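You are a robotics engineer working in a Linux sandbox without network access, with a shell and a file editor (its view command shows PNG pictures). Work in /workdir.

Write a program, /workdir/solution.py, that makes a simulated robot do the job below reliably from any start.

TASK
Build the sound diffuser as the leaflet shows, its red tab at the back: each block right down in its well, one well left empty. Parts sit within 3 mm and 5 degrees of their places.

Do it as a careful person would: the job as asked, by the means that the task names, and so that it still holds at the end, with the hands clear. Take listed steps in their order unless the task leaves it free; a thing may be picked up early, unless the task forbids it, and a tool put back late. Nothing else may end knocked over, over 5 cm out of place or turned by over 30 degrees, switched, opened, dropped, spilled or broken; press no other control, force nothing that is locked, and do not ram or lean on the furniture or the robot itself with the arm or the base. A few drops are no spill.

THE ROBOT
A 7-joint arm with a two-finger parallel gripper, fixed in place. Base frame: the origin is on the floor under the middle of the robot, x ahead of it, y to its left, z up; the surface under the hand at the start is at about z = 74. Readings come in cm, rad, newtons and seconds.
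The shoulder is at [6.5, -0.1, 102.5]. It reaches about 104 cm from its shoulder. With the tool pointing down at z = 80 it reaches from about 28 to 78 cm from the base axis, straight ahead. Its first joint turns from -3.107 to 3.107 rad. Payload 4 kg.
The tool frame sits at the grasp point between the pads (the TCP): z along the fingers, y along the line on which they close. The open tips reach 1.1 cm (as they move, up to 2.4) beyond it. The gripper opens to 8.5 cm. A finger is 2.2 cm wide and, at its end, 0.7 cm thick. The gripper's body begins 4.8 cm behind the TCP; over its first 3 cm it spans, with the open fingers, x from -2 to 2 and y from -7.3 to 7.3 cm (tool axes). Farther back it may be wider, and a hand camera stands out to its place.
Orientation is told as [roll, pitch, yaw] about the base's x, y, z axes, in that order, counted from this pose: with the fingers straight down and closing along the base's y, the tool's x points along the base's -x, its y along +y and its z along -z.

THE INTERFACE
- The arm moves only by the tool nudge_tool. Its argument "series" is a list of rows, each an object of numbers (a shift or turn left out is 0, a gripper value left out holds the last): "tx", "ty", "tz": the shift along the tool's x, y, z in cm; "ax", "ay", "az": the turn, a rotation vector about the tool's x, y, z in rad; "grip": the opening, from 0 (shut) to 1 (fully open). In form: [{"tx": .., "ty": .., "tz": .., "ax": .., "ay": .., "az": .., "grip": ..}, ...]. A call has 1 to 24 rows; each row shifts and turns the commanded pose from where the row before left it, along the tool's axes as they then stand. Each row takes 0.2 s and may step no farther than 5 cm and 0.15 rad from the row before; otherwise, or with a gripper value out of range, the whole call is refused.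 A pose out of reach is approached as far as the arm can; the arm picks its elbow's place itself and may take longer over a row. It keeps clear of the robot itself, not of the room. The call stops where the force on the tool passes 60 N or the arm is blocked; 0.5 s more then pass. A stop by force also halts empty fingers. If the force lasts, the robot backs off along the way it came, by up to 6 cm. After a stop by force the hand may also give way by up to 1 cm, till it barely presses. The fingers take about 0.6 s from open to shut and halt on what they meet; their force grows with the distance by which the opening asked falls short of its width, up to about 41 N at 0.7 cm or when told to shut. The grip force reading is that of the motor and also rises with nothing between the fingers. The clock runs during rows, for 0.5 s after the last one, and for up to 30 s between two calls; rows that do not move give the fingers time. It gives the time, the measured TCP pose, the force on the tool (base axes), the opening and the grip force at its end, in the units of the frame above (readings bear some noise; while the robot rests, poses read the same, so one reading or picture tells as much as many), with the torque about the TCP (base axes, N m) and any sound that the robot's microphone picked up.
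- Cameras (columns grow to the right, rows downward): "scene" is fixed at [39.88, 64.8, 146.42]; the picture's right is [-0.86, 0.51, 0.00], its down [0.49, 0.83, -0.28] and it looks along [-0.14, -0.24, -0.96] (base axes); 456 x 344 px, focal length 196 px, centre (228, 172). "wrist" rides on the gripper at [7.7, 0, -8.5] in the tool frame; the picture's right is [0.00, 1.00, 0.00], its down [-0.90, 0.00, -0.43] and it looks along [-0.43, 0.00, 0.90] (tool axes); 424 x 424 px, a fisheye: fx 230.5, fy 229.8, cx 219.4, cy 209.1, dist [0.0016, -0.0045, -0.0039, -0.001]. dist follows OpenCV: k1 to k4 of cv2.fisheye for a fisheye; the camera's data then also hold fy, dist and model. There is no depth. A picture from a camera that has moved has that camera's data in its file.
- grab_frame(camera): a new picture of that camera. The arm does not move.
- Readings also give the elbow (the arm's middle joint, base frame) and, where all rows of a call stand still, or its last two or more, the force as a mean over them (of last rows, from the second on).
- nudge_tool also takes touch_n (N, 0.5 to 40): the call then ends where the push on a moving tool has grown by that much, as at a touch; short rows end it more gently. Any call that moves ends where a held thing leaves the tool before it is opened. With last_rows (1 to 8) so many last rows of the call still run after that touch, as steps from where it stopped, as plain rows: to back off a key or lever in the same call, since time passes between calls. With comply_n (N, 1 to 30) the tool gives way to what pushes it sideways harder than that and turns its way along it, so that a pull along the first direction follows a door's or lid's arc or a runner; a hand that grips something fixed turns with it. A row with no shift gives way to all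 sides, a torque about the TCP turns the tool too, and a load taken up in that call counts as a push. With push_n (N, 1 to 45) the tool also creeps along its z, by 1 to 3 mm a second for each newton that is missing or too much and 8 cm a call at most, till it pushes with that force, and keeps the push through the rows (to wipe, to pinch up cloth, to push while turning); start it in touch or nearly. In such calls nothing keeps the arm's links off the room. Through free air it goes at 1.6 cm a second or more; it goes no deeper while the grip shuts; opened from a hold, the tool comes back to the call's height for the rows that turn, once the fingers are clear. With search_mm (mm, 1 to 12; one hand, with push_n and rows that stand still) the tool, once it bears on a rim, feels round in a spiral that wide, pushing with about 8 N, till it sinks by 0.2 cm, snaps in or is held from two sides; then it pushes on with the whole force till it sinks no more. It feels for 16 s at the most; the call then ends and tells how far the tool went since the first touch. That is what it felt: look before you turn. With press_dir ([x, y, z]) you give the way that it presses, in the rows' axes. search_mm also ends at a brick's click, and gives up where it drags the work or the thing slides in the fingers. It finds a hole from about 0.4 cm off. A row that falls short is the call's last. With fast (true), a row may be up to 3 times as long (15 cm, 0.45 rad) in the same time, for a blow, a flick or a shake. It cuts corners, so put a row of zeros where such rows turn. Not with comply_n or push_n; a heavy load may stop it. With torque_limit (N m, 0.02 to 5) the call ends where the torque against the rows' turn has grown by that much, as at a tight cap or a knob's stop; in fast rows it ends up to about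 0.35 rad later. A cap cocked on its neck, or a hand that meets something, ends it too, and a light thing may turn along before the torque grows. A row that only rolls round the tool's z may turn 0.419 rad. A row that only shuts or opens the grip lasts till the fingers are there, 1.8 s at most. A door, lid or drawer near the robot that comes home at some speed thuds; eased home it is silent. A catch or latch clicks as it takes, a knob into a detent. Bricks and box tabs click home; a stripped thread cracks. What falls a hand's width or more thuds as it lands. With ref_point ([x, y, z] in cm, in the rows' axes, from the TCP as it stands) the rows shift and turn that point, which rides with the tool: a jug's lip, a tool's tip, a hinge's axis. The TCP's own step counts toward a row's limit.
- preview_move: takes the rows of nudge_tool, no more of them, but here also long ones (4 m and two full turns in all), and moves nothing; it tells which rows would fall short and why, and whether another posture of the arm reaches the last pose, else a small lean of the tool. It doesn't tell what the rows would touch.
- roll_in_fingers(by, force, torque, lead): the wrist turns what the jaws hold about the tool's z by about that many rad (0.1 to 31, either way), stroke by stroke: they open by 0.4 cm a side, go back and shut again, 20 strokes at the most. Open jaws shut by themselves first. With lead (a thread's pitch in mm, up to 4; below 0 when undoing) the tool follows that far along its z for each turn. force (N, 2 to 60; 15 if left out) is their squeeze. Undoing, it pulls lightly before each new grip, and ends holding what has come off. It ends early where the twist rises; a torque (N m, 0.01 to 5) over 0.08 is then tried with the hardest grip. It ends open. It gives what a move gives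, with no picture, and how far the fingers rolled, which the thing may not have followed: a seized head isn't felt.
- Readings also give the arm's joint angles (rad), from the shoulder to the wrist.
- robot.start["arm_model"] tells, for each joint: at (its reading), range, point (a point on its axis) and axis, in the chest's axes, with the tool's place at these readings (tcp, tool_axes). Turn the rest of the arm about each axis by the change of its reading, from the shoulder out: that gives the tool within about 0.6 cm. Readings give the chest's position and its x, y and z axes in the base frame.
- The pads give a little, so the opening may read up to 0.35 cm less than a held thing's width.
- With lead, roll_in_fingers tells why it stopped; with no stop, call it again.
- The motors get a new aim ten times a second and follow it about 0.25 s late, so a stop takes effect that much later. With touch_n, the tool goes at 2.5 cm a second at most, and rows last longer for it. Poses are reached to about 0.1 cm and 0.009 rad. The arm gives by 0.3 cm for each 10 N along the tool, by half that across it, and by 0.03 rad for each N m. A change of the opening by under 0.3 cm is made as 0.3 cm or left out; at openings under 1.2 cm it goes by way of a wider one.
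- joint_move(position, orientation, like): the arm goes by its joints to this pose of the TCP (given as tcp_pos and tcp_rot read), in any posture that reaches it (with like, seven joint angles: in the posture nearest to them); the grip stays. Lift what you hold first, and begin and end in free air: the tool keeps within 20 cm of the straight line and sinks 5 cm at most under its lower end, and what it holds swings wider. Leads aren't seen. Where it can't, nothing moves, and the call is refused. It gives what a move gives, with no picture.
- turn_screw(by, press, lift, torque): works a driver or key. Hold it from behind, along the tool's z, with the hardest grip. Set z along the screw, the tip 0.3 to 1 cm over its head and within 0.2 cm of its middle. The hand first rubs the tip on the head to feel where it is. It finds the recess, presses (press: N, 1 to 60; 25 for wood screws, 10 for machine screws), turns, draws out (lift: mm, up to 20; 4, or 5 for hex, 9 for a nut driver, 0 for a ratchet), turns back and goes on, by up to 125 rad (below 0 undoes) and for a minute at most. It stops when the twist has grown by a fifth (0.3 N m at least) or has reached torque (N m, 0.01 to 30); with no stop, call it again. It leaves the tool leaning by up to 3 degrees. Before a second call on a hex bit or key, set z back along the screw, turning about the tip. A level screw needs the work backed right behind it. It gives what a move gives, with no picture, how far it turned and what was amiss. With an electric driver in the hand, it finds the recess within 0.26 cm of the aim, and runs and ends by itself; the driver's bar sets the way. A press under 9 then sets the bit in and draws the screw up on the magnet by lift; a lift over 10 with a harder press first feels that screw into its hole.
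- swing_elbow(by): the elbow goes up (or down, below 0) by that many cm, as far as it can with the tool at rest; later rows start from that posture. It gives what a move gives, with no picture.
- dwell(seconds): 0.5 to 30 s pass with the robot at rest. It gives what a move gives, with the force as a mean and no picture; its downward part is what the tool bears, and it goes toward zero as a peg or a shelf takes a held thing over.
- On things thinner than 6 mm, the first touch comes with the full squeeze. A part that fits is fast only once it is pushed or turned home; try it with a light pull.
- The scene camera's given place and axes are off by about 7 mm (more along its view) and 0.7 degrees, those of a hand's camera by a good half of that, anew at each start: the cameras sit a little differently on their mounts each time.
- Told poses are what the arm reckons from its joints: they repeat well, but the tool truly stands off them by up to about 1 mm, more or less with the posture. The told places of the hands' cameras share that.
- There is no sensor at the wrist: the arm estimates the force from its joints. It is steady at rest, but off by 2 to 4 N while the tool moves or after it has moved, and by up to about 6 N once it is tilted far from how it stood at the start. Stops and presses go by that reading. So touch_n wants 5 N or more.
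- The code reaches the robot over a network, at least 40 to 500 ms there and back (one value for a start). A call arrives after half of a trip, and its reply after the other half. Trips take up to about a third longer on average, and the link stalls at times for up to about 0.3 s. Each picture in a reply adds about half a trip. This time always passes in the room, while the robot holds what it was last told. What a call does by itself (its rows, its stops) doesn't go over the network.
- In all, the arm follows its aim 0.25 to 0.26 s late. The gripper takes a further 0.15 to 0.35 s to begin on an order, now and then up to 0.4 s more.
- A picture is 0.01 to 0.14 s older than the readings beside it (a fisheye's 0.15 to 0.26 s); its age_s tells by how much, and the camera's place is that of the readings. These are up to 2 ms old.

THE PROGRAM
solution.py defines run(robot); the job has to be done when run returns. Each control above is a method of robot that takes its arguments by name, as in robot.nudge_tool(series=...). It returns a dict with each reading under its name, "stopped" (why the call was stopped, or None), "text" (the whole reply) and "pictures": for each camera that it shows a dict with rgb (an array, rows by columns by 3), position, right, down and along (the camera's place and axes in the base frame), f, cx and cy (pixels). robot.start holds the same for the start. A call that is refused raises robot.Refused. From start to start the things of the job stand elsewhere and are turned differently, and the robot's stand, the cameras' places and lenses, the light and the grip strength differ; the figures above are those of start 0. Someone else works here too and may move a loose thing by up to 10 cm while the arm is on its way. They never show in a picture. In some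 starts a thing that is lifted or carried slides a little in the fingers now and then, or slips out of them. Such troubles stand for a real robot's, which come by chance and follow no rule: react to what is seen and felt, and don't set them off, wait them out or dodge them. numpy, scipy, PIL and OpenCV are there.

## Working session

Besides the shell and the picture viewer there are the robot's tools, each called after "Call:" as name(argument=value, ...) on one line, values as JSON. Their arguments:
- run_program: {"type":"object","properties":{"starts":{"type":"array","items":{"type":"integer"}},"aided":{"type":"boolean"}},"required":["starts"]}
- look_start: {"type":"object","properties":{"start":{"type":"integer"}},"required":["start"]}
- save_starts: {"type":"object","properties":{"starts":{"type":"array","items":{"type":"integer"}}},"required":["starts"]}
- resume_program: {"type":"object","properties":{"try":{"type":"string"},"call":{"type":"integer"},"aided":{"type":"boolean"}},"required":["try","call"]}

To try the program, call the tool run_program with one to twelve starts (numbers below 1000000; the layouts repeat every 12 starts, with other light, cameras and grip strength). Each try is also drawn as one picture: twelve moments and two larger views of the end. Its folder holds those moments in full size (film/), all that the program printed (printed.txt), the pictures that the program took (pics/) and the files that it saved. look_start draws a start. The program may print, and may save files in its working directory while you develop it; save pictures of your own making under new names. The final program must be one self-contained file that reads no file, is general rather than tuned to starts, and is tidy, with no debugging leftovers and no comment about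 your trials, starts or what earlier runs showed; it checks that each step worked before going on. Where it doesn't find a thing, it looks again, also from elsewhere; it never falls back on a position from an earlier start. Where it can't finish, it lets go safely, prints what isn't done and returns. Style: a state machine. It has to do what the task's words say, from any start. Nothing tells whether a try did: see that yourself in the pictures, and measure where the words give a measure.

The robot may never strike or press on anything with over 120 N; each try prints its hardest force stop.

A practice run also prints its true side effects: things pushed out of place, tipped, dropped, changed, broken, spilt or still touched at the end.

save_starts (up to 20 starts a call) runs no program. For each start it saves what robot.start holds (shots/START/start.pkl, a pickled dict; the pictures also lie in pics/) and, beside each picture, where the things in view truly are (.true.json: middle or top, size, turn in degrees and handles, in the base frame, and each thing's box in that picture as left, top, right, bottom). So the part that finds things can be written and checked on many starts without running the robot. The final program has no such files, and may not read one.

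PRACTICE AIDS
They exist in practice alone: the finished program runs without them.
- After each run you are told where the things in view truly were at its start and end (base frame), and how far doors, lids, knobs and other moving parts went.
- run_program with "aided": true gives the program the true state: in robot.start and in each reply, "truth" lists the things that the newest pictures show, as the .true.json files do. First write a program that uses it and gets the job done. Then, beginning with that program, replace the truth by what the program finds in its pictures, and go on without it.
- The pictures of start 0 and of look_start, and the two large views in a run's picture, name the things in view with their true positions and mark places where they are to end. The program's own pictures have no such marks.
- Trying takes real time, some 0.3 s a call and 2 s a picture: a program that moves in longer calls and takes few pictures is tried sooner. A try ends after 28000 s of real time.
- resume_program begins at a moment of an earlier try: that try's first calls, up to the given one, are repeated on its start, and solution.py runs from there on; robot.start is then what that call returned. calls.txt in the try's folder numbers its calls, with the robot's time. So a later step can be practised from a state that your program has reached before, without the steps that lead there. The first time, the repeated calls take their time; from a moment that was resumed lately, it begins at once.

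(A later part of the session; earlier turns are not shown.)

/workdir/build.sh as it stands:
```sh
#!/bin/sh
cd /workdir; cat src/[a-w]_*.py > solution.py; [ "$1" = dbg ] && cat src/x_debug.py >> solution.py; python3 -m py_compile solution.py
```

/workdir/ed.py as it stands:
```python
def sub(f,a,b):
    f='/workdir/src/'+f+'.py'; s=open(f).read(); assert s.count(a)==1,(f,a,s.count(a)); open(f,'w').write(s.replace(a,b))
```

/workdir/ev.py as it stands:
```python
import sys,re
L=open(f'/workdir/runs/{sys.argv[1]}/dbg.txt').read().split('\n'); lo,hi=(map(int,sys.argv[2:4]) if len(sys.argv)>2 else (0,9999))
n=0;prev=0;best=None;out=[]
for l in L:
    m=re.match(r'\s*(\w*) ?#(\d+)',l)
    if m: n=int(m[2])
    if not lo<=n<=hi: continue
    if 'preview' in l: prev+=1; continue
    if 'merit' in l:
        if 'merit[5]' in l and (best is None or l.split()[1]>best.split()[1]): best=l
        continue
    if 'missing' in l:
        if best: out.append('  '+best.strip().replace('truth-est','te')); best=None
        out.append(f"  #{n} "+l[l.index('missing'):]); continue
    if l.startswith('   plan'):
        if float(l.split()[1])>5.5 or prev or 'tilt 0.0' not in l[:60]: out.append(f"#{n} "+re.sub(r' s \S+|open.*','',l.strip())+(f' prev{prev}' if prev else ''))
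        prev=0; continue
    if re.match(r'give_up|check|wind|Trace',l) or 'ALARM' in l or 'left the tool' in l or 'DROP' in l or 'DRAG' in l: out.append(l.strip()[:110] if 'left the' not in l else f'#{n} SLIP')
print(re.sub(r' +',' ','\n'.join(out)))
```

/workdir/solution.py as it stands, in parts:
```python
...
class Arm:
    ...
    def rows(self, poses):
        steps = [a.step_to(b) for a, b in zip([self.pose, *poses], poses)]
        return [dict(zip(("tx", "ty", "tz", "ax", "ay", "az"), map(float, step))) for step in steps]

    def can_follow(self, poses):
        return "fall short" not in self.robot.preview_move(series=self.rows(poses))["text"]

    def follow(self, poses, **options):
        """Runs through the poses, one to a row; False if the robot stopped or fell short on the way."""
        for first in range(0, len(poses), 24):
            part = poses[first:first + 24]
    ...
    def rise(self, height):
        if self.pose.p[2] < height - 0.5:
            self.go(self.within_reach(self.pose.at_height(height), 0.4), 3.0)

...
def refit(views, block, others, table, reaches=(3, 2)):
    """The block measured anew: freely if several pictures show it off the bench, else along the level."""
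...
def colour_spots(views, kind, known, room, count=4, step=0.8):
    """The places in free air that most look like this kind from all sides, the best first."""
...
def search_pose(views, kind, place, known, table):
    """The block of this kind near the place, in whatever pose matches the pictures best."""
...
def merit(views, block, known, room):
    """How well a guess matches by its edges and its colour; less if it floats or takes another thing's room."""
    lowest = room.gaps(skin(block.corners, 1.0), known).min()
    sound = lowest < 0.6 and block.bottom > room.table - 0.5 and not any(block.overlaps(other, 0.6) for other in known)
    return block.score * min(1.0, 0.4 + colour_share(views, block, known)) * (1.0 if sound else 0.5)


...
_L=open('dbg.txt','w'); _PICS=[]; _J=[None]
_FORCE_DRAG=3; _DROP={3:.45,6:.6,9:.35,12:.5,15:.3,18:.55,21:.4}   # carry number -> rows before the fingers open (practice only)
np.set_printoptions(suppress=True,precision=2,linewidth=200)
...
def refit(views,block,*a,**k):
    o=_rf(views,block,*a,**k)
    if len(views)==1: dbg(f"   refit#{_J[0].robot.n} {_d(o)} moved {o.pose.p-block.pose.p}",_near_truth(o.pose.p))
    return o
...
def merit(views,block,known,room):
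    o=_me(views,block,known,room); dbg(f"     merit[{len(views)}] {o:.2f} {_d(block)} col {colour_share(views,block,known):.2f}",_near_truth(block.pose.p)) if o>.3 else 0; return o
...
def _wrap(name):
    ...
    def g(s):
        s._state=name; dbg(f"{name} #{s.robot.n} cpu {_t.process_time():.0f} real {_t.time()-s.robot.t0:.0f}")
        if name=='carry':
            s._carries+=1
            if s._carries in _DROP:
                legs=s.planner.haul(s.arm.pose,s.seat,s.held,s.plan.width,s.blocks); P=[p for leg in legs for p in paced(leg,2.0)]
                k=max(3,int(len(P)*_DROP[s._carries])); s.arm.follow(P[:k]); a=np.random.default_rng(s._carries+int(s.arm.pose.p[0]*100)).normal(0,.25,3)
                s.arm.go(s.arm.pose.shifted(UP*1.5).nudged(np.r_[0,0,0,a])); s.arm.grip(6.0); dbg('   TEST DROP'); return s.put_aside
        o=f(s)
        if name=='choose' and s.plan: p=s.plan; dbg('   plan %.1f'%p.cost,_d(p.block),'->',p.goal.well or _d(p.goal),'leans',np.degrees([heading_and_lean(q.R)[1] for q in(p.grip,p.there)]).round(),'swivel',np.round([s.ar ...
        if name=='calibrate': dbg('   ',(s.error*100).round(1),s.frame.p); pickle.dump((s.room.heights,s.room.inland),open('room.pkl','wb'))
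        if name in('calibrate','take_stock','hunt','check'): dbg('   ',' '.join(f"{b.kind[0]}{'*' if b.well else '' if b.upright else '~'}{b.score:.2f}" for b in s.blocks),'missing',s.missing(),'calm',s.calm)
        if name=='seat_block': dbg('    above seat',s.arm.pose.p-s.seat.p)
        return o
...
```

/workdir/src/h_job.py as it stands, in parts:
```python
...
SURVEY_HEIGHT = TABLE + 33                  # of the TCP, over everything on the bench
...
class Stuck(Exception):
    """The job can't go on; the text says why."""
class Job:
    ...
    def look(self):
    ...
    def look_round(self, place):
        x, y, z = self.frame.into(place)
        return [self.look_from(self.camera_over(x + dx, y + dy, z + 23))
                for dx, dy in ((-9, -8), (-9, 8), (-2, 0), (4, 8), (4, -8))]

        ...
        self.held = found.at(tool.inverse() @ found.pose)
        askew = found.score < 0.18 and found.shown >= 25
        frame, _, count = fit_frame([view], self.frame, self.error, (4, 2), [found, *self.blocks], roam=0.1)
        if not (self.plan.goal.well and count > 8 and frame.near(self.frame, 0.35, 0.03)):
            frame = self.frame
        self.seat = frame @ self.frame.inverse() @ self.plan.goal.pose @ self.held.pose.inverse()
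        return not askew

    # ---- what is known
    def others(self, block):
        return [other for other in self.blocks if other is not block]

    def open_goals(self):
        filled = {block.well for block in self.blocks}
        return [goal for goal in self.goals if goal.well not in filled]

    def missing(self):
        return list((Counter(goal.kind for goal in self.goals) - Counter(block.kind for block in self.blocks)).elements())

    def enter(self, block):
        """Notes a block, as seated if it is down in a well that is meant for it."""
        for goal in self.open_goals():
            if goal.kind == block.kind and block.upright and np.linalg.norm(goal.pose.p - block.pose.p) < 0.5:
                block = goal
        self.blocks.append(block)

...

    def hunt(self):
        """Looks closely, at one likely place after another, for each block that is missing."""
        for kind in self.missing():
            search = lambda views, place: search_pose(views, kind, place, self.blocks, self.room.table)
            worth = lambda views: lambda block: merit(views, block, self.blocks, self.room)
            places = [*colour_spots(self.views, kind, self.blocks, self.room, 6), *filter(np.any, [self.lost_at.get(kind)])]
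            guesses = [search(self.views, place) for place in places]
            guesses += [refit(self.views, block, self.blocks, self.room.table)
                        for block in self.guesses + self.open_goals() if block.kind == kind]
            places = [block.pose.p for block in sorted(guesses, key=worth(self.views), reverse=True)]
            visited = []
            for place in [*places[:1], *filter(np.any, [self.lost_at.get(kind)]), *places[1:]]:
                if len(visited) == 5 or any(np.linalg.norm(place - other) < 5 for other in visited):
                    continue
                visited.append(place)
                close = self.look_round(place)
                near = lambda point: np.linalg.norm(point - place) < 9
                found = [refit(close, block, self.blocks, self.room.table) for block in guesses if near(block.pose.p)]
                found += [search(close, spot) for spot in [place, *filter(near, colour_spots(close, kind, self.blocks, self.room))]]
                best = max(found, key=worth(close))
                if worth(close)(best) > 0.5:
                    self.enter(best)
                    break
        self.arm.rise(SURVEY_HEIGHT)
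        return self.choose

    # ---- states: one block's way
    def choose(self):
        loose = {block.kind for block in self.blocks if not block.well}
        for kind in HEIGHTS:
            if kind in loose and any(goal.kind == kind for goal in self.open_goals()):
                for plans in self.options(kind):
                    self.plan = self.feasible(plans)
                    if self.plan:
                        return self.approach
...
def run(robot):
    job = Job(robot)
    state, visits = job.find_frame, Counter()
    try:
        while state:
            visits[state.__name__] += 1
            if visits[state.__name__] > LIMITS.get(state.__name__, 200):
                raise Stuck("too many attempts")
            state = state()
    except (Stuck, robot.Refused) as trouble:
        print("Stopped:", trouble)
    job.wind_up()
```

```bash
cd /workdir && python3 summ.py 016 && python3 ev.py 016_start1 0 330 | cut -c1-170; for s in 2 3 5; do echo == $s; python3 ev.py 016_start$s | grep -v '^ *#[0-9]* missing \[\]' | cut -c1-150; done
```

```text
016_start1 14/15 [('cream', [-71.0, 70.3, -72.0], 90)] {'carry': 27, 'put_aside': 7, 'lose': 7, 'take_stock': 14, 'hunt': 14, 'drag': 3, 'give_up_grip': 3, 'check': 4} retries 0 search 0 alarm 0 prev 3 cpu/real 537 2632  Stopped: too many attempts
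Not done: the cream block of row 1 from the tab, well 2 from the left.

016_start2 15/15  {'carry': 27, 'put_aside': 8, 'lose': 8, 'take_stock': 11, 'hunt': 9, 'drag': 3, 'give_up_grip': 3, 'check': 1} retries 0 search 2 alarm 0 prev 26 cpu/real 241 1449  
016_start3 15/15  {'carry': 24, 'put_aside': 7, 'lose': 7, 'take_stock': 11, 'give_up_grip': 4, 'hunt': 9, 'drag': 3, 'check': 1} retries 0 search 1 alarm 0 prev 2 cpu/real 161 1191  
016_start5 15/15  {'carry': 26, 'put_aside': 8, 'lose': 7, 'take_stock': 11, 'hunt': 9, 'drag': 3, 'give_up_grip': 3, 'check': 1} retries 1 search 2 alarm 1 prev 0 cpu/real 154 1329  
 #3 missing [] calm False
TEST DROP
 #83 missing ['cream'] calm False
 #105 missing ['cream'] calm False
#156 plan 6.3 cream [-11.23 36.52 1.7 ] tilt 0.0 -> (2, 1) leans [-15. -15.] swivel [ 2.3 -0.1] 
TEST DROP
 #210 missing ['cream', 'orange'] calm True
 merit[5] 0.70 orange [-23.45 6.87 1.9 ] tilt 90.0 s 0.70/180 col 0.92 te [ 0.05 -0.1 0.08] tilt 90
 #232 missing [] calm True
#283 plan 0.1 orange [-23.45 6.87 1.9 ] tilt 90.0 -> orange [-16.45 6.88 1.9 ] tilt 90.0 leans [0. 0.] swivel [0. 0.1] 
DRAGGING
give_up_grip #290 cpu 100 real 487
 #290 missing ['cream', 'orange'] calm False
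 merit[5] 0.73 orange [-16.54 6.95 1.9 ] tilt 90.0 s 0.73/200 col 0.93 te [ 0.01 -0.04 0.08] tilt 90
 #313 missing ['cream'] calm False
== 2
TEST DROP
 #89 missing ['cream'] calm True
 merit[5] 0.74 cream [-13.97 -2.1 1.9 ] tilt 90.0 s 0.74/116 col 0.66 te [ 0.11 -0. -0.04] tilt 90
#122 plan 0.4 cream [-13.97 -2.1 1.9 ] tilt 90.0 -> cream [-15.5 1.59 1.9 ] tilt 90.0 leans [7. 7.] swivel [1.2 1.1] 
DRAGGING
give_up_grip #129 cpu 47 real 228
 #129 missing ['cream'] calm False
 merit[5] 0.79 cream [-15.61 1.7 1.7 ] tilt 0.0 s 0.79/29 col 0.61 te [0.36 0.07 0.16] tilt 90
#169 plan 4.3 cream [-15.61 1.7 1.7 ] tilt 0.0 -> (0, 1) leans [-0. -0.] swivel [-1.9 -0.1] prev6
#198 plan 7.7 cream [-15.39 1.4 1.9 ] tilt 90.0 -> cream [-0. 14. 1.9] tilt 90.0 leans [5. 5.] swivel [ 1.4 -0.8] prev4
#219 plan 0.8 cream [-0. 14. 1.9] tilt 90.0 -> cream [-8. 13.99 1.9 ] tilt 90.0 leans [-8. -8.] swivel [0.8 0.8] 
DRAGGING
give_up_grip #226 cpu 76 real 371
 #226 missing ['cream'] calm False
 merit[5] 0.83 cream [-7.74 14.11 1.9 ] tilt 90.0 s 0.83/108 col 0.73 te [ 0.04 0.02 -0.04] tilt 90
#260 plan 0.4 cream [-7.74 14.11 1.9 ] tilt 90.0 -> cream [-8.66 13.72 1.9 ] tilt 90.0 leans [-8. -8.] swivel [0.4 0.4] 
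DRAGGING
give_up_grip #267 cpu 100 real 443
#293 plan 13.1 cream [-8.38 13.84 1.9 ] tilt 90.0 -> cream [-14. 1. 1.9] tilt 90.0 leans [-5. -5.] swivel [0.7 0.8] prev2
TEST DROP
#328 plan 6.7 cream [-10.59 18.14 1.7 ] tilt 0.0 -> (2, 3) leans [-10. -10.] swivel [-0.5 1.6] 
TEST DROP
 #377 missing ['teal', 'brown', 'brown', 'orange'] calm False
 merit[5] 0.80 teal [-4.33 19.06 4.1 ] tilt 0.0 s 0.80/271 col 0.93 te [ 0.03 0.1 -0.04] tilt 0
#491 plan 13.7 orange [-14.87 -19.08 1.9 ] tilt 90.0 -> orange [-15. -12. 2.9] tilt 0.0 leans [ 50. -40.] swivel [1.2 1.5] 
TEST DROP
 #520 missing ['orange'] calm True
 merit[5] 0.63 orange [-16.42 -12.6 1.9 ] tilt 90.0 s 0.63/199 col 0.93 te [ 0.13 -0.04 -0.04] tilt 90
#553 plan 10.1 orange [-16.42 -12.6 1.9 ] tilt 90.0 -> (0, 3) leans [ 60. -30.] swivel [0.7 1.6] 
TEST DROP
 #604 missing ['teal'] calm True
 merit[5] 0.91 teal [-23.7 16.96 1.9 ] tilt 90.0 s 0.91/246 col 0.94 te [ 0.06 0.07 -0.04] tilt 90
#679 plan 12.2 teal [-23.7 16.96 1.9 ] tilt 90.0 -> teal [-4. 17. 4.1] tilt 0.0 leans [-40. 50.] swivel [-1. 0.] 
TEST DROP
 #691 missing ['teal'] calm True
 merit[5] 0.90 teal [-8.6 19.91 1.9 ] tilt 90.0 s 0.90/217 col 0.94 te [-0.05 0.02 -0.04] tilt 90
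#724 plan 14.0 teal [-8.6 19.91 1.9 ] tilt 90.0 -> teal [-16. 13. 4.1] tilt 0.0 leans [ 50. -40.] swivel [ 0.1 -0.8] 
#733 SLIP
 #734 missing ['teal'] calm True
 merit[5] 0.98 teal [-8.79 19.74 1.9 ] tilt 90.0 s 0.98/100 col 0.92 te [ 0.07 -0.02 -0.04] tilt 90
#780 plan 8.4 teal [-8.79 19.74 1.9 ] tilt 90.0 -> teal [-4. 17. 1.9] tilt 90.0 leans [20. 20.] swivel [0.1 0. ] prev14
#797 plan 12.9 teal [-4. 17. 1.9] tilt 90.0 -> teal [-16. 13. 4.1] tilt 0.0 leans [ 50. -40.] swivel [0. 0.] 
TEST DROP
 #809 missing ['teal'] calm True
 merit[5] 0.83 teal [-10.38 10.28 1.9 ] tilt 90.0 s 0.83/213 col 0.93 te [ 0.11 -0. -0.04] tilt 90
#842 plan 13.5 teal [-10.38 10.28 1.9 ] tilt 90.0 -> teal [-16. 13. 4.1] tilt 0.0 leans [ 35. -55.] swivel [0. 1.5] 
check #976 cpu 241 real 1432
wind_up #999 cpu 241 real 1449
== 3
TEST DROP
#126 plan 6.7 cream [-12.49 10.15 1.7 ] tilt 0.0 -> (2, 3) leans [0. 0.] swivel [ 1. -1.5] 
give_up_grip #153 cpu 32 real 224
TEST DROP
 #188 missing ['orange'] calm True
 merit[5] 0.73 orange [-19.3 -4.49 1.9 ] tilt 90.0 s 0.73/167 col 0.90 te [ 0.01 0.14 -0.1 ] tilt 90
#221 plan 0.1 orange [-19.3 -4.49 1.9 ] tilt 90.0 -> orange [-16.25 2.9 1.9 ] tilt 90.0 leans [7. 7.] swivel [ 0. -0.2] 
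DRAGGING
give_up_grip #228 cpu 48 real 317
 #228 missing ['orange'] calm False
 merit[5] 0.72 orange [-16.27 2.71 1.9 ] tilt 90.0 s 0.72/179 col 0.93 te [ 0.05 0.1 -0.1 ] tilt 90
#262 plan 0.1 orange [-16.27 2.71 1.9 ] tilt 90.0 -> orange [-15.13 5.48 1.9 ] tilt 90.0 leans [0. 0.] swivel [ 0. -0.1] 
DRAGGING
give_up_grip #269 cpu 58 real 374
 #269 missing ['orange'] calm False
 merit[5] 0.78 orange [-15.22 5.27 1.9 ] tilt 90.0 s 0.78/179 col 0.92 te [ 0.01 0.05 -0.1 ] tilt 90
#349 plan 10.5 orange [-15.22 5.27 1.9 ] tilt 90.0 -> (0, 3) leans [-45. 45.] swivel [ 2.3 -1.5] prev2
TEST DROP
 #362 missing ['orange'] calm True
 merit[5] 0.75 orange [-13.3 8.15 1.9 ] tilt 90.0 s 0.75/206 col 0.89 te [-0.02 0.05 -0.1 ] tilt 90
#395 plan 0.1 orange [-13.3 8.15 1.9 ] tilt 90.0 -> orange [-15.59 2.6 1.9 ] tilt 90.0 leans [0. 0.] swivel [0.4 0.5] 
DRAGGING
give_up_grip #402 cpu 85 real 557
 #402 missing ['orange'] calm False
 merit[5] 0.75 orange [-15.48 2.69 1.9 ] tilt 90.0 s 0.75/206 col 0.93 te [-0.03 0.06 -0.1 ] tilt 90
#436 plan 10.1 orange [-15.48 2.69 1.9 ] tilt 90.0 -> (0, 3) leans [-45. 45.] swivel [-1.9 -1.5] 
TEST DROP
 #488 missing ['teal'] calm False
 merit[5] 0.82 teal [-8.24 17.94 1.9 ] tilt 90.0 s 0.82/225 col 0.94 te [ 0.02 0.05 -0.1 ] tilt 90
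#563 plan 9.7 teal [-8.24 17.94 1.9 ] tilt 90.0 -> (3, 1) leans [-40. 50.] swivel [-2.2 -1.7] 
TEST DROP
 #576 missing ['teal'] calm True
 merit[5] 0.86 teal [-6.41 15.66 1.9 ] tilt 90.0 s 0.86/218 col 0.93 te [ 0.01 0.07 -0.1 ] tilt 90
#609 plan 11.8 teal [-6.41 15.66 1.9 ] tilt 90.0 -> (3, 1) leans [-45. 45.] swivel [-2.4 -1.7] 
TEST DROP
 #662 missing ['brown'] calm True
 merit[5] 0.81 brown [ -2.61 -11.29 4.48] tilt 55.6 s 0.81/273 col 0.89 te [-0.01 0.07 -0.08] tilt 55
#695 plan 9.1 brown [ -2.61 -11.29 4.48] tilt 55.6 -> brown [ -5. -17. 5.3] tilt 0.0 leans [-11. 45.] swivel [1.8 0. ] 
TEST DROP
 #744 missing ['brown'] calm True
 merit[5] 0.85 brown [ 13.74 -16.29 1.9 ] tilt 90.0 s 0.85/297 col 0.86 te [-0.02 0.06 -0.1 ] tilt 90
#797 plan 12.2 brown [ 13.74 -16.29 1.9 ] tilt 90.0 -> brown [ -5. -17. 5.3] tilt 0.0 leans [ 55. -35.] swivel [ 0.4 -1.5] 
check #837 cpu 161 real 1176
wind_up #860 cpu 161 real 1191
== 5
TEST DROP
TEST DROP
 #154 missing ['orange'] calm True
 merit[5] 0.78 orange [-22.45 5.79 1.9 ] tilt 90.0 s 0.78/211 col 0.92 te [-0.06 -0.09 0.02] tilt 90
#187 plan 0.1 orange [-22.45 5.79 1.9 ] tilt 90.0 -> orange [-15.99 3.11 1.9 ] tilt 90.0 leans [0. 0.] swivel [0. 0.1] 
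DRAGGING
give_up_grip #194 cpu 41 real 304
 #194 missing ['orange'] calm False
 merit[5] 0.75 orange [-15.88 3.32 1.9 ] tilt 90.0 s 0.75/211 col 0.93 te [0.04 0.01 0.02] tilt 90
#268 plan 10.6 orange [-15.88 3.32 1.9 ] tilt 90.0 -> (0, 3) leans [-45. 45.] swivel [ 2.7 -0.1] 
ALARM brown [11.37 22.67 5.3 ] tilt 0.0 s 0.44/31 None truth-est [-0.04 -0.04 0.02] tilt 0
#297 plan 10.6 orange [-15.91 3.36 1.9 ] tilt 90.0 -> (0, 3) leans [-45. 45.] swivel [ 2.7 -0.1] 
TEST DROP
 #310 missing ['orange'] calm True
 merit[5] 0.76 orange [-15.72 -6.22 1.9 ] tilt 90.0 s 0.76/197 col 0.91 te [-0.02 0.04 0.02] tilt 90
#343 plan 12.7 orange [-15.72 -6.22 1.9 ] tilt 90.0 -> orange [-16. -6. 2.9] tilt 0.0 leans [ 50. -40.] swivel [0.2 1.5] 
TEST DROP
 #385 missing ['orange'] calm True
 merit[5] 0.70 orange [-0.4 -2.1 4.19] tilt 88.2 s 0.70/192 col 0.85 te [ 0.07 -0.01 0.03] tilt 90
#418 plan 18.0 orange [-0.39 -2.1 4.18] tilt 88.3 -> orange [-16. -2. 2.9] tilt 0.0 leans [ 43. -45.] swivel [-0.2 1.5] 
TEST DROP
 #466 missing ['teal'] calm True
 merit[5] 0.80 teal [-12.87 -3.28 1.9 ] tilt 90.0 s 0.80/237 col 0.93 te [-0.06 -0.06 0.02] tilt 90
#499 plan 0.2 teal [-12.87 -3.28 1.9 ] tilt 90.0 -> teal [-15.55 -9.74 1.9 ] tilt 90.0 leans [0. 0.] swivel [0. 0.1] 
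DRAGGING
give_up_grip #506 cpu 97 real 799
 #506 missing ['teal'] calm False
 merit[5] 0.81 teal [-15.43 -9.64 1.9 ] tilt 90.0 s 0.81/237 col 0.94 te [-0.04 -0.04 0.02] tilt 90
TEST DROP
 #592 missing ['teal'] calm False
 merit[5] 0.78 teal [ 4.52 12.68 1.9 ] tilt 90.0 s 0.78/206 col 0.88 te [-0.07 -0.03 0.02] tilt 90
#625 plan 1.6 teal [ 4.52 12.68 1.9 ] tilt 90.0 -> teal [-3.48 12.68 1.9 ] tilt 90.0 leans [22. 22.] swivel [0.8 0.8] 
DRAGGING
give_up_grip #632 cpu 119 real 984
 #632 missing ['teal'] calm False
 merit[5] 0.83 teal [-3.06 12.46 1.9 ] tilt 90.0 s 0.83/248 col 0.91 te [ 0.04 -0.02 0.02] tilt 90
#666 plan 12.2 teal [-15.47 -9.66 1.9 ] tilt 90.0 -> teal [ -8. -17. 4.1] tilt 0.0 leans [-35. 55.] swivel [1.3 0. ] 
#705 plan 18.2 teal [-3.06 12.46 1.9 ] tilt 90.0 -> teal [ -8. -17. 4.1] tilt 0.0 leans [ 45. -45.] swivel [-0.2 2.3] 
TEST DROP
 #717 missing ['teal'] calm True
 merit[5] 0.83 teal [-15. 4.87 1.9 ] tilt 90.0 s 0.83/258 col 0.94 te [ 0.01 -0.01 0.02] tilt 90
#750 plan 10.8 teal [-15. 4.87 1.9 ] tilt 90.0 -> (0, 0) leans [-45. 45.] swivel [-1.9 -0.2] 
#835 plan 5.6 brown [11.34 22.67 5.3 ] tilt 0.0 -> (1, 1) leans [25. 25.] swivel [ 0.2 -0.2] 
#858 plan 5.6 brown [11.32 22.66 5.3 ] tilt 0.0 -> (1, 1) leans [25. 25.] swivel [ 0.2 -0.2] 
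check #858 cpu 154 real 1314
wind_up #881 cpu 154 real 1329
```

```bash
cd /workdir && f=runs/016_start1/dbg.txt; grep -n -m1 -B14 -A4 'TEST DROP' $f | cut -c1-160; echo ======; awk '/^choose #1[34][0-9]/,/give_up_grip/' runs/016_start3/dbg.txt | cut -c1-170 | tail -9; echo ======; awk '/^choose #72[0-9]/,/^take_stock/' runs/016_start2/dbg.txt | cut -c1-190 | head -20; echo =====; awk '/^choose #16[0-9]/,/^take_stock/' runs/016_start2/dbg.txt | grep -v preview | cut -c1-190 | head -12
```

```text
60-   plan 3.8 cream [-22.1    1.35   1.7 ] tilt 0.0 s 0.88/33 -> (2, 1) leans [0. 0.] swivel [-0.2 -0.2] open 6.0
61-approach #72 cpu 25 real 135
62-    #73 nudge n=3 t=139.7 p=[31.3, 33.48, 101.11] F=[2.0, 0.3, -1.1] w=5.97 
63-    #74 nudge n=10 t=142.4 p=[23.94, 27.99, 88.77] F=[-0.6, -1.9, 0.0] w=5.97 
64-   refit#75 cream [-22.12   1.3    1.7 ] tilt 0.0 s 0.89/33 moved [ 0.02 -0.05  0.  ] truth-est [-0.01  0.    0.08] tilt 0
65-grasp #75 cpu 26 real 138
66-    #76 nudge n=10 t=146.5 p=[23.95, 27.92, 81.41] F=[-0.8, -2.1, 0.9] w=5.97 
67-    #77 nudge n=11 t=149.3 p=[23.89, 27.84, 77.88] F=[0.2, -0.7, -0.2] w=5.97 
68-    #78 nudge n=3 t=151.3 p=[23.89, 27.86, 77.91] F=[0.0, -0.8, 0.0] w=3.81 
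69-   held#79 s 0.81/19 moved [ 0.04 -0.    0.  ] truth-est [0.01 0.09 0.09] tilt 0
70-carry #79 cpu 26 real 143
71-    #80 nudge n=6 t=153.5 p=[26.92, 31.39, 84.75] F=[0.3, -0.1, -1.3] w=3.81 
72-    #81 nudge n=6 t=155.3 p=[26.96, 31.41, 86.18] F=[-1.2, -2.3, -0.5] w=3.81 
73-    #82 nudge n=3 t=157.3 p=[26.94, 31.41, 86.18] F=[-1.2, -2.3, -0.2] w=5.97  heard: thud
74:   TEST DROP
75-put_aside #82 cpu 26 real 148
76-lose #82 cpu 26 real 148
77-    #83 nudge n=9 t=159.8 p=[26.88, 31.36, 106.97] F=[-1.3, -1.3, 0.4] w=5.97  heard: thud, thud
78-take_stock #83 cpu 26 real 149
======
    #147 nudge n=10 t=258.2 p=[43.15, 27.75, 88.85] F=[1.1, 1.1, 1.1] w=6.01 
   refit#148 orange [-13.57  -7.35   2.9 ] tilt 0.0 s 0.90/41 moved [ 0.05 -0.01  0.  ] truth-est [-0.06  0.02 -0.1 ] tilt 0
grasp #148 cpu 32 real 218
    #149 nudge n=9 t=261.7 p=[43.19, 27.84, 82.57] F=[0.9, 0.3, 0.0] w=6.01 
    #150 nudge n=11 t=264.4 p=[43.17, 27.8, 79.08] F=[0.6, 0.8, 0.9] w=6.01 
    #151 nudge n=3 t=266.4 p=[43.18, 27.8, 79.09] F=[0.5, 0.9, 0.9] w=0.0 
    #152 nudge n=3 t=268.1 p=[43.18, 27.8, 79.09] F=[0.6, 0.9, 1.0] w=6.01 
    #153 nudge n=8 t=270.3 p=[43.19, 27.8, 82.58] F=[2.0, 0.3, -0.7] w=6.01 
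give_up_grip #153 cpu 32 real 224
======
choose #724 cpu 207 real 1105
   plan 14.0 teal [-8.6  19.91  1.9 ] tilt 90.0 s 0.90/217 -> teal [-16.   13.    4.1] tilt 0.0 s 0.00/0 leans [ 50. -40.] swivel [ 0.1 -0.8] open 6.0
approach #725 cpu 208 real 1106
    #726 nudge n=3 t=1260.7 p=[26.07, 45.05, 107.02] F=[-0.7, 0.4, -0.2] w=6.0 
    #727 nudge n=13 t=1266.2 p=[19.71, 46.4, 88.81] F=[-0.4, -1.3, -2.2] w=6.0 
   refit#728 teal [-8.63 19.9   1.9 ] tilt 90.0 s 0.86/32 moved [-0.02 -0.03  0.  ] truth-est [-0.03  0.05 -0.04] tilt 90
grasp #728 cpu 208 real 1111
    #729 nudge n=10 t=1270.2 p=[19.89, 46.34, 81.21] F=[-1.7, -2.1, -1.7] w=6.0 
    #730 nudge n=11 t=1273.0 p=[19.76, 46.5, 77.73] F=[-1.0, -1.9, -0.6] w=6.0 
    #731 nudge n=3 t=1274.8 p=[19.77, 46.5, 77.74] F=[-0.9, -1.9, -0.5] w=3.8 
   held#732 s 0.53/29 moved [0. 0. 0.] truth-est [ 0.18 -0.05 -0.06] tilt 90
carry #732 cpu 209 real 1116
    #733 nudge n=21 t=1276.7 p=[19.97, 46.22, 82.08] F=[-1.1, 0.7, -2.7] w=0.0 stopped in row 6: the held thing left the tool
put_aside #733 cpu 209 real 1117
lose #733 cpu 209 real 1117
    #734 nudge n=11 t=1279.8 p=[19.88, 46.18, 107.07] F=[-0.6, -0.5, -1.9] w=0.0 
take_stock #734 cpu 209 real 1119
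=====
choose #163 cpu 67 real 284
   plan 4.3 cream [-15.61   1.7    1.7 ] tilt 0.0 s 0.79/29 -> (0, 1) leans [-0. -0.] swivel [-1.9 -0.1] open 6.0
approach #170 cpu 69 real 288
    #171 nudge n=3 t=304.1 p=[23.2, 50.42, 106.99] F=[-0.6, -0.1, -3.7] w=6.0 
    #172 nudge n=21 t=308.9 p=[28.13, 32.79, 88.81] F=[0.4, -0.8, -0.2] w=6.0 
   refit#173 cream [-15.39   1.4    1.9 ] tilt 90.0 s 0.81/32 moved [ 0.37 -0.06  0.2 ] truth-est [-0.01  0.12 -0.04] tilt 90
choose #173 cpu 69 real 292
   plan 4.2 cream [-22.12  20.66   1.7 ] tilt 0.0 s 0.75/12 -> (0, 1) leans [0. 0.] swivel [-1.  -0.1] open 6.0
approach #174 cpu 69 real 293
    #175 nudge n=3 t=310.9 p=[28.12, 32.8, 88.83] F=[0.4, -0.9, -0.3] w=6.0 
    #176 nudge n=19 t=315.3 p=[10.3, 41.76, 88.86] F=[-0.1, 0.0, -0.1] w=6.0 
   refit#177 cream [-22.16  20.74   1.7 ] tilt 0.0 s 0.81/33 moved [-0.08  0.03  0.  ] truth-est [ 0.04  0.01 -0.04] tilt 0
```

```bash
cd /workdir && cat src/d_fit.py src/e_hunt.py src/f_depth.py src/f_leaflet.py
```

```text
# ---------------------------------------------------------------- fitting edges in pictures
def profiles(view, points, directions, offsets):
    """Colours across lines through the points: pixels, normals, profiles and which are in view."""
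    pixels = view.project(points)
    along = view.project(points + 0.05 * directions) - pixels
    along /= np.linalg.norm(along, axis=1, keepdims=True) + 1e-9
    normals = along[:, ::-1] * [1, -1]
    spots = (pixels[:, None, None] + offsets[:, None, None] * normals[:, None, None]
             + np.arange(-1.5, 2)[:, None] * along[:, None, None])
    seen = view.sample(view.open, spots).min((1, 2)) > 0.99
    return pixels, normals, view.sample(view.light, spots).mean(2), seen


def peaks(scores, offsets):
    """The place and the height of each row's highest inner peak."""
    inner = (scores[:, 1:-1] >= scores[:, :-2]) & (scores[:, 1:-1] > scores[:, 2:])
    best = np.argmax(np.where(inner, scores[:, 1:-1], -np.inf), 1) + 1
    rows = np.arange(len(scores))
    a, b, c = (scores[rows, best + k] for k in (-1, 0, 1))
    place = offsets[best] + (offsets[1] - offsets[0]) * np.clip(0.5 * (a - c) / np.minimum(a - 2 * b + c, -1e-9), -1, 1)
    return place, np.where(inner.any(1), b, 0.0)


def wall_samples():
    """Points along the top of the frame's inner walls, and the walls' directions, in its own axes."""
    run = ((np.arange(4) - 1.5)[:, None] * PITCH + [-1.1, 0.0, 1.1]).ravel()
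    points = np.array([(a, b, RIM) for a in run for b in (-PITCH, 0.0, PITCH)])
    directions = np.tile([1.0, 0.0, 0.0], (len(points), 1))
    return np.vstack([points, points[:, [1, 0, 2]]]), np.vstack([directions, directions[:, [1, 0, 2]]])


WALL_POINTS, WALL_DIRECTIONS = wall_samples()


def find_walls(view, frame, reach, blocks=()):
    """Where the walls' bright tops show: their points (frame's axes), pixels and normals."""
    points, directions = frame.out(WALL_POINTS), WALL_DIRECTIONS @ frame.R.T
    offsets = np.arange(-reach - 5, reach + 5.01, 0.25)
    pixels, normals, colours, seen = profiles(view, points, directions, offsets)
    half = abs(((view.project(points + np.cross(directions, UP) * WALL / 2) - pixels) * normals).sum(1))
    wood = colours @ [1.0, 0.0, -0.5]
    slope = np.gradient(ndimage.gaussian_filter1d(wood, 1.5, axis=1), 0.25, axis=1)
    steps = np.clip(np.round(np.maximum(half, 1.0) / 0.25).astype(int), 1, 20)[:, None]
    inner = np.arange(20, len(offsets) - 20)
    rise, fall = np.take_along_axis(slope, inner - steps, 1), -np.take_along_axis(slope, inner + steps, 1)
    middle, strength = peaks(rise + fall, offsets[inner])
    sides = []
    for sign in (1, -1):
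        near = abs(offsets - (middle - sign * steps[:, 0] * 0.25)[:, None]) < 1.3
        sides.append(peaks(np.where(near, sign * slope, -1e3), offsets))
    good = seen & (np.minimum(sides[0][1], sides[1][1]) > 0.05 * wood.max(1))
    good &= ~hidden_by(blocks, view.pose.p, points, 0.3)
    middle = (sides[0][0] + sides[1][0]) / 2
    return WALL_POINTS[good], (pixels + middle[:, None] * normals)[good], normals[good]


def solve(misses, start, usual, freedom, scale):
    """The numbers that make the misses small, heeding little those beyond scale, and that stay near the usual."""
    def residuals(numbers):
        scaled = misses(numbers) / scale
        return np.r_[scale * np.sign(scaled) * np.sqrt(np.log1p(scaled ** 2)), 0.3 * (numbers - usual) / freedom]

    return optimize.least_squares(residuals, start, x_scale="jac", max_nfev=30).x


def fit_frame(views, frame, error, reaches, blocks=(), give=0.0, roam=50.0):
    """The frame's pose that suits all the pictures (it may change by about roam), the wrist camera's error on its
    mount (it may change by about give), and how many points of the walls matched in a picture."""
    freedom = np.r_[np.repeat([1.0, 0.02], 3) * give, roam, roam, 0.6 * give, 0.05 * roam, 0.02 * give] + 1e-5
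    numbers = usual = np.r_[error, frame.p, frame.heading, 0.0]
    for reach in reaches:
        for view in views:
            view.pose = view.told.nudged(numbers[:6])
        found = [find_walls(view, flat_pose(*numbers[6:10]), reach, blocks) for view in views]

        def misses(n):
            pose, stretch = flat_pose(*n[6:10]), [1 + n[10], 1 + n[10], 1]
            return np.concatenate([((view.pixels(view.told.nudged(n[:6]).into(pose.out(local * stretch))) - pixels)
                                    * normals).sum(1) for view, (local, pixels, normals) in zip(views, found)])

        numbers = solve(misses, numbers, usual, freedom, 0.2 * reach)
    for view in views:
        view.pose = view.told.nudged(numbers[:6])
    return flat_pose(*numbers[6:10]), numbers[:6], np.sum(abs(misses(numbers)) < 0.6) / len(views)


# ---------------------------------------------------------------- blocks that have fallen, in any pose
BOX = np.array(list(product((-1.0, 1.0), repeat=3)))
BOX_EDGES = np.array([(a, b) for a in range(8) for b in range(a) if (BOX[a] != BOX[b]).sum() == 1])
BOX_INSIDE = np.vstack([0.75 * BOX, 0.8 * np.eye(3), -0.8 * np.eye(3)])
CUBE_TURNS = Rotation.create_group("O").as_matrix().round()


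def likeness(colours, name):
    """How well colours, taken against the bench's, suit a thing in light or shade (0 to 1)."""
    lit, shaded, spread = LOOKS[name]
    off, line = (tone(colours) - lit) / spread, (shaded - lit) / spread
    shade = np.clip(off @ line / (line @ line), -0.1, 1.3)
    return np.exp(-0.5 * ((off - shade[..., None] * line) ** 2).sum(-1))


def colour_evidence(view, kind, known):
    """For each pixel: how surely it has the kind's colour, and how far it is to what would mislead or hide."""
    colours = cv2.GaussianBlur(view.log, (0, 0), 0.7) - view.table
    own = likeness(colours, kind)
    clear = np.where(view.open > 0, 200.0, 0.0).astype(np.float32)
    for block in known:
        mask = np.zeros(clear.shape, np.uint8)
        paint(mask, view, view.pose, block.corners)
        far = 0.0 if block.kind == kind else np.linalg.norm(block.pose.p - view.pose.p)
        clear = np.where(grown(mask, 1) > 0, np.minimum(clear, far), clear).astype(np.float32)
    return np.float32(own / (own + likeness(colours, "bench") + 0.04)), clear


def colour_spots(views, kind, known, room, count=4, step=0.8):
    """The places in free air that most look like this kind from all sides, the best first."""
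    grid = room.frame.out(np.stack([level_grid(*BENCH_AREA, step, z) for z in np.arange(1.2, 15, step)]))
    total, looks = 0.0, 0.0
    for view in views:
        colour, clear = colour_evidence(view, kind, known)
        pixels = view.project(grid)
        seen = view.sample(clear, pixels) > np.linalg.norm(grid - view.pose.p, axis=-1)
        total, looks = total + seen * view.sample(colour, pixels), looks + seen
    free = room.gaps(grid.reshape(-1, 3), known).reshape(grid.shape[:3]) > 0.2
    solid = ndimage.gaussian_filter(free * (total / (looks + 0.7)) ** 2, 1.0 / step)
    tops = (solid == ndimage.maximum_filter(solid, 7)) & (solid > 0.08)
    return grid[tops][np.argsort(-solid[tops])[:count]]


class CloseUp:
    """A picture's part round a place, without the lens's bend, made ready for scoring many poses of a block."""

    SIZE, SCALE = 160, 8.0                  # pixels, and pixels to the cm

    def __init__(self, view, place, kind, known):
        far = np.linalg.norm(place - view.pose.p)
        along = (place - view.pose.p) / far
        self.pose = Pose(view.pose.p, Rotation.align_vectors([along], [UP])[0].as_matrix())
        self.focal = far * self.SCALE
        reach = (np.arange(self.SIZE) - self.SIZE / 2) / self.SCALE
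        pixels = view.project(self.pose.out(np.dstack([*np.meshgrid(reach, reach), np.full((self.SIZE,) * 2, far)])))
        colour, clear = (view.sample(image, pixels) for image in colour_evidence(view, kind, known))
        edges = edge_directions(view.sample(view.log, pixels), view.sample(view.open, pixels) > 0.99, 0.03)[0]
        self.image = np.dstack([edges, np.where(clear > far, colour, 0.35)]).astype(np.float32)
        self.shown = np.mean(clear[68:92, 68:92] > far)

    def scores(self, centres, axes, half, blur):
        """How well boxes at these poses match the edges and the colour."""
        def pixels(local):
            points = self.pose.into(centres[:, None] + (local * half) @ axes.transpose(0, 2, 1))
            return np.float32(points[..., :2] / points[..., 2:] * self.focal + self.SIZE / 2)

        image = cv2.GaussianBlur(self.image, (0, 0), blur * self.SCALE)
        a, b = pixels(BOX)[:, BOX_EDGES].transpose(2, 0, 1, 3)
        eye = np.einsum("nij,ni->nj", axes, self.pose.p - centres)
        facing = (BOX[BOX_EDGES].mean(1) * eye[:, None] - half).max(2) > 0.5
        field = sum(cv2.remap(image, a + share * (b - a), None, cv2.INTER_LINEAR) for share in (0.17, 0.39, 0.61, 0.83)) / 4
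        dx, dy = (b - a).transpose(2, 0, 1)
        length = np.hypot(dx, dy) + 1e-6
        agree = (field[..., 0] * (dy * dy - dx * dx) - field[..., 1] * 2 * dx * dy) / length
        edges = (agree * facing).sum(1) / ((length * facing).sum(1) + 1e-6)
        colour = cv2.remap(image, pixels(BOX_INSIDE), None, cv2.INTER_LINEAR)[..., 2].mean(1)
        return edges * (1 + 3 * blur) + colour


def search_pose(views, kind, place, known, table):
    """The block of this kind near the place, in whatever pose matches the pictures best."""
    random, half = np.random.default_rng(0), Block(kind, None).half
    shots = [CloseUp(view, place, kind, known) for view in views]
    shots = sorted(shots, key=lambda shot: shot.focal / (shot.shown + 0.01))[:7]
    centres = place + random.normal(0, 0.45 * half.mean(), (80, 50, 3))
    axes = Rotation.from_quat(random.normal(size=(80 * 50, 4))).as_matrix().reshape(80, 50, 3, 3)
    for stride in np.geomspace(0.6, 0.06, 24):
        scores = sum(shot.scores(centres.reshape(-1, 3), axes.reshape(-1, 3, 3), half, 0.06 + 0.6 * stride)
                     for shot in shots).reshape(centres.shape[:2])
        rank = np.argsort(-scores.max(1))[:max(8, int(0.92 * len(scores)))]
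        best = rank, scores.argmax(1)[rank]
        steps = random.normal(0, stride, (len(rank), 24, 6)) * (random.random((len(rank), 24, 6)) < 0.6)
        steps[:, 0] = 0
        centres = centres[best][:, None] + steps[..., :3] * [1, 1, 1.5]
        axes = turn(steps[..., 3:].reshape(-1, 3) / half.mean()).reshape(-1, 24, 3, 3) @ axes[best][:, None]
    guesses = [Block(kind, Pose(p, R)) for p, R in zip(centres[:4, 0], axes[:4, 0])]
    return max((refit(views, guess, known, table) for guess in guesses), key=SCORE)


def colour_share(views, block, known):
    """How surely the block's inside shows its kind's colour where nothing hides it (0 to 1)."""
    points, total, looks = block.pose.out(BOX_INSIDE * block.half), 0.0, 1.0
    for view in views:
        colours, seen = view.unwarp(points)
        seen &= ~hidden_by(known, view.pose.p, points)
        own, bench = (likeness(colours[seen] - view.table, name) for name in (block.kind, "bench"))
        total, looks = total + (own / (own + bench + 0.04)).sum(), looks + seen.sum()
    return total / looks


def merit(views, block, known, room):
    """How well a guess matches by its edges and its colour; less if it floats or takes another thing's room."""
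    lowest = room.gaps(skin(block.corners, 1.0), known).min()
    sound = lowest < 0.6 and block.bottom > room.table - 0.5 and not any(block.overlaps(other, 0.6) for other in known)
    return block.score * min(1.0, 0.4 + colour_share(views, block, known)) * (1.0 if sound else 0.5)


# ---------------------------------------------------------------- what else stands on the bench
FRAME_CORNERS = slab(HALF, [(HALF, 0), (HALF, RIM), (-HALF, RIM), (-HALF, 0)])


def relief(views, frame, blocks, focal=140.0, half=180):
    """Points (frame's axes) of whatever else rises from the bench, by matching pictures taken side by side."""
    reach = np.arange(-half, half + 1) / focal
    rays = np.dstack([*np.meshgrid(reach, reach), -np.ones((len(reach),) * 2)])
    eyes = [frame.into(view.pose.p) for view in views]
    images, masks, textures = [], [], []
    for view, eye in zip(views, eyes):
        colours, seen = view.unwarp(frame.out(eye + rays))
        colours = cv2.GaussianBlur(np.exp(colours / 2), (0, 0), 0.7)
        detail = colours - cv2.GaussianBlur(colours, (0, 0), 3)
        power = np.sqrt(cv2.GaussianBlur((detail ** 2).mean(2), (0, 0), 2))
        images.append(detail / (power + 0.12)[..., None])
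        masks.append(cv2.erode(seen.astype(np.float32), np.ones((5, 5), np.uint8)))
        known = np.zeros(view.open.shape, np.uint8)
        for corners in [frame.out(FRAME_CORNERS)] + [block.corners for block in blocks]:
            paint(known, view, view.pose, corners)
        textures.append(power * (view.sample(grown(known, 7), view.project(frame.out(eye + rays))) < 0.5))
    depth_maps = []
    for k, eye in enumerate(eyes):
        depths = 1 / np.linspace(1 / (eye[2] + 2.5), 1 / 12.0, 110)
        near = [j for j, other in enumerate(eyes) if 3 < np.linalg.norm(other - eye) < 17]
        costs = np.empty((len(depths), *rays.shape[:2]), np.float32)
        for level, depth in enumerate(depths):
            total, count = 0.6 * 0.5, 0.5
            for j in near:
                far = depth + eyes[j][2] - eye[2]
                shift = (eye - eyes[j])[:2] * focal / far + half * (1 - depth / far)
                warp = lambda image: cv2.warpAffine(image, np.c_[np.eye(2) * depth / far, shift], rays.shape[:2],
                                                    flags=cv2.INTER_LINEAR | cv2.WARP_INVERSE_MAP)
                gap = cv2.transform(cv2.absdiff(images[k], warp(images[j])), np.full((1, 3), 1 / 3))
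                seen = warp(masks[j])
                total, count = total + np.minimum(cv2.blur(gap, (5, 5)), 0.6) * seen, count + seen
            costs[level] = total / count
        best, least = costs.argmin(0), costs.min(0)
        costs[abs(np.arange(len(depths))[:, None, None] - best) < 4] = np.inf
        sure = (masks[k] > 0) & (textures[k] > 0.06) & (least < 0.85 * costs.min(0)) & (least < 0.42)
        depth_maps.append(np.where(sure, depths[best], np.nan))
    cloud = []
    for k, eye in enumerate(eyes):
        points = (eye + rays * depth_maps[k][..., None]).reshape(-1, 3)
        points = points[points[:, 2] > 1.2]
        agree, deny = np.zeros(len(points)), np.zeros(len(points))
        for j, other in enumerate(eyes):
            if j != k:
                depth = other[2] - points[:, 2]
                col, row = np.round((points - other)[:, :2].T * focal / depth + half).astype(int)
                inside = (np.minimum(col, row) >= 0) & (np.maximum(col, row) <= 2 * half)
                gap = np.where(inside, depth_maps[j][row * inside, col * inside] - depth, np.nan)
                agree += abs(gap) < 0.9
                deny += gap > 2.0
        cloud.append(points[(agree >= 2) & (agree > deny) | (agree == 1) & (deny == 0)])
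    cloud = np.vstack(cloud)
    bare, looks = 0, 0
    for view in views:
        colours, seen = view.unwarp(frame.out(cloud))
        bare, looks = bare + (seen & is_bench(colours - view.table)), looks + seen
    return solid_part(cloud[bare < 0.5 * looks])


def is_bench(colours):
    """Whether colours, taken against the bench's, are the bench's own."""
    return (abs(chroma(colours)).max(-1) < 0.06) & (abs(colours[..., 1]) < 0.3)


def solid_part(points):
    """The points less the specks that hang in the air."""
    points = points[abs(points).max(1) < 70]
    cells = tuple((points + [70, 70, 0]).astype(int).T)
    counts = np.zeros((141, 141, 71), np.int32)
    np.add.at(counts, cells, 1)
    labels, number = ndimage.label(counts >= 3, np.ones((3, 3, 3)))
    sizes = np.bincount(labels.ravel())
    keep = (sizes >= 14) & (ndimage.sum(counts, labels, np.arange(number + 1)) >= 250)
    keep[0] = False
    return points[keep[labels[cells]]]


def bench_outline(views, frame, step=0.5):
    """The corners (frame's axes) of the bench's top, as far as the pictures show it bare."""
    grid = level_grid((-60, -60), (60, 60), step, 0.0)
    bare, looks = 0, 0
    for view in views:
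        colours, seen = view.unwarp(frame.out(grid))
        bare, looks = bare + (seen & is_bench(colours - view.table)), looks + seen
    patches = cv2.morphologyEx(np.uint8(bare > 0.5 * looks), cv2.MORPH_OPEN, np.ones((7, 7), np.uint8))
    return cv2.convexHull(np.float32(np.vstack([grid[patches > 0], FRAME_CORNERS])[:, :2]))[:, 0]


# ---------------------------------------------------------------- the leaflet
# Its inks against the paper: brightness, red over green, green over blue (logarithms).
INKS = {"cream": (-0.41, 0.14, 0.3), "orange": (-0.63, 0.29, 0.76), "teal": (-0.78, -0.49, 0.03),
        "brown": (-1.3, 0.23, 0.11), None: (-0.65, -0.01, -0.03)}


def read_design(view, frame, step=0.08):
    """The kind of block for each well, rows from the tab on, as the leaflet's view from above has it; or None."""
    across, up = np.meshgrid(np.arange(38, -38, -step), np.arange(28, -9, -step))
    colours, seen = view.unwarp(frame.out(np.dstack([HALF + 9 + up / 2, across, up * 0.87])))
    paper = cv2.morphologyEx(cv2.GaussianBlur(colours, (0, 0), 3), cv2.MORPH_CLOSE, np.ones((141, 141), np.uint8))
    ink = colours - paper
    red = (ink[..., 0] - ink[..., 1] > 0.5) & (ink[..., 1] - ink[..., 2] < 0.3)
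    printed = (ink[..., 2] < -0.28) & seen & ~red
    labels, _ = ndimage.label(cv2.morphologyEx(printed.astype(np.uint8), cv2.MORPH_OPEN, np.ones((27, 27), np.uint8)))
    for label in np.flatnonzero(np.bincount(labels.ravel()) > 2000)[1:]:
        spots = np.float32(np.argwhere(labels == label)[:, ::-1])
        corners = spots[np.argmax(spots @ [[-1, 1, 1, -1], [-1, -1, 1, 1]], 0)]
        if not 0.93 < len(spots) / (cv2.contourArea(corners) + 1) < 1.1:
            continue
        square = cv2.getPerspectiveTransform(corners, np.float32([[0, 10], [40, 10], [40, 50], [0, 50]]))
        plan, tab = (cv2.warpPerspective(image, square, (40, 50)) for image in (ink, red.astype(np.float32)))
        cells = np.median(plan[10:].reshape(4, 10, 4, 10, 3)[:, 3:8, :, 3:8], (1, 3))
        misses = np.linalg.norm((tone(cells)[:, :, None] - list(INKS.values())) / [0.35, 0.18, 0.22], axis=3)
        kinds = {well: list(INKS)[misses[well].argmin()] for well in np.ndindex(4, 4)}
        design = {well: kind for well, kind in kinds.items() if kind}
        if len(design) == 15 and misses.min(2).max() < 1.0 and tab[3:10, 15:25].mean() > 0.15:
            return design
    return None
```

```bash
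cd /workdir && python3 - <<'EOF'
from ed import sub
s=open('src/h_job.py').read(); a=s.index("    def hunt(self):"); b=s.index("    # ---- states: one block's way")
s=s[:a]+'''    def hunt(self):
        """Looks closely, at one likely place after another, for each block that is missing."""
        for kind in self.missing():
            guesses, places = self.leads(kind)
            for place in places:
                block = self.look_for(kind, place, guesses)
                if block:
                    self.enter(block)
                    break
        self.arm.rise(SURVEY_HEIGHT)
        return self.choose

'''+s[b:]
open('src/h_job.py','w').write(s)
J='h_job'
sub(J,'''    # ---- what is known
''','''    def leads(self, kind):
        """Guesses at a missing block from the pictures of the whole bench, and the places worth a close look."""
        views, known, table = self.views, self.blocks, self.room.table
        last = [self.lost_at[kind]] if kind in self.lost_at else []
        guesses = [search_pose(views, kind, spot, known, table) for spot in [*colour_spots(views, kind, known, self.room, 6), *last]]
        guesses += [refit(views, block, known, table) for block in self.guesses + self.open_goals() if block.kind == kind]
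        guesses.sort(key=lambda guess: -merit(views, guess, known, self.room))
        spots, places = [guess.pose.p for guess in guesses], []
        for spot in spots[:1] + last + spots[1:]:
            if all(np.linalg.norm(spot - place) > 5 for place in places):
                places.append(spot)
        return guesses, places[:5]

    def look_for(self, kind, place, guesses):
        """The block of this kind that close pictures show near the place, or None."""
        views, known, table = self.look_round(place), self.blocks, self.room.table
        spots = [spot for spot in colour_spots(views, kind, known, self.room) if np.linalg.norm(spot - place) < 9]
        found = [refit(views, guess, known, table) for guess in guesses if np.linalg.norm(guess.pose.p - place) < 9]
        found += [search_pose(views, kind, spot, known, table) for spot in [place, *spots]]
        merits = [merit(views, block, known, self.room) for block in found]
        return found[np.argmax(merits)] if max(merits) > 0.5 else None

    # ---- what is known
''')
sub('b_arm','''        return "fall short" not in self.robot.preview_move(series=self.rows(poses))["text"]
''','''        try:
            return "fall short" not in self.robot.preview_move(series=self.rows(poses))["text"]
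        except self.robot.Refused:
            return False
''')
sub(J,'''                raise Stuck("too many attempts")''','''                raise Stuck("repeated attempts didn't finish the job")''')
sub(J,'''    except (Stuck, robot.Refused) as trouble:''','''    except (Stuck, robot.Refused, ValueError, cv2.error) as trouble:''')
sub('x_debug',"_FORCE_DRAG=3; _DROP={3:.45,6:.6,9:.35,12:.5,15:.3,18:.55,21:.4} ","_FORCE_DRAG=0; _DROP={} ")
sub('x_debug',"if name=='choose' and s.plan:","if name=='choose' and o.__name__=='approach':")
EOF
./build.sh; python3 -m pyflakes solution.py 2>&1 | head; awk 'length>125 {print FILENAME": "FNR": "length}' src/[a-w]*.py; python3 - <<'EOF'
import re,ast
s=open('/workdir/solution.py').read(); t=ast.parse(s)
names=[n.name for n in ast.walk(t) if isinstance(n,(ast.FunctionDef,ast.ClassDef))]+[x.id for n in t.body if isinstance(n,ast.Assign) for x in ast.walk(n.targets[0]) if isinstance(x,ast.Name)]+[a.name for n in t.body if isinstance(n,(ast.Import,ast.ImportFrom)) for a in n.names]
print([n for n in names if len(re.findall(r'\b'+n+r'\b',s))<2])
EOF
```

```text
python3.13: No module named pyflakes
src/c_hand.py: 24: 126
src/g_plan.py: 42: 126
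src/g_plan.py: 189: 132
src/g_plan.py: 196: 134
src/h_job.py: 99: 133
src/h_job.py: 451: 132
['__matmul__', 'numpy']
```

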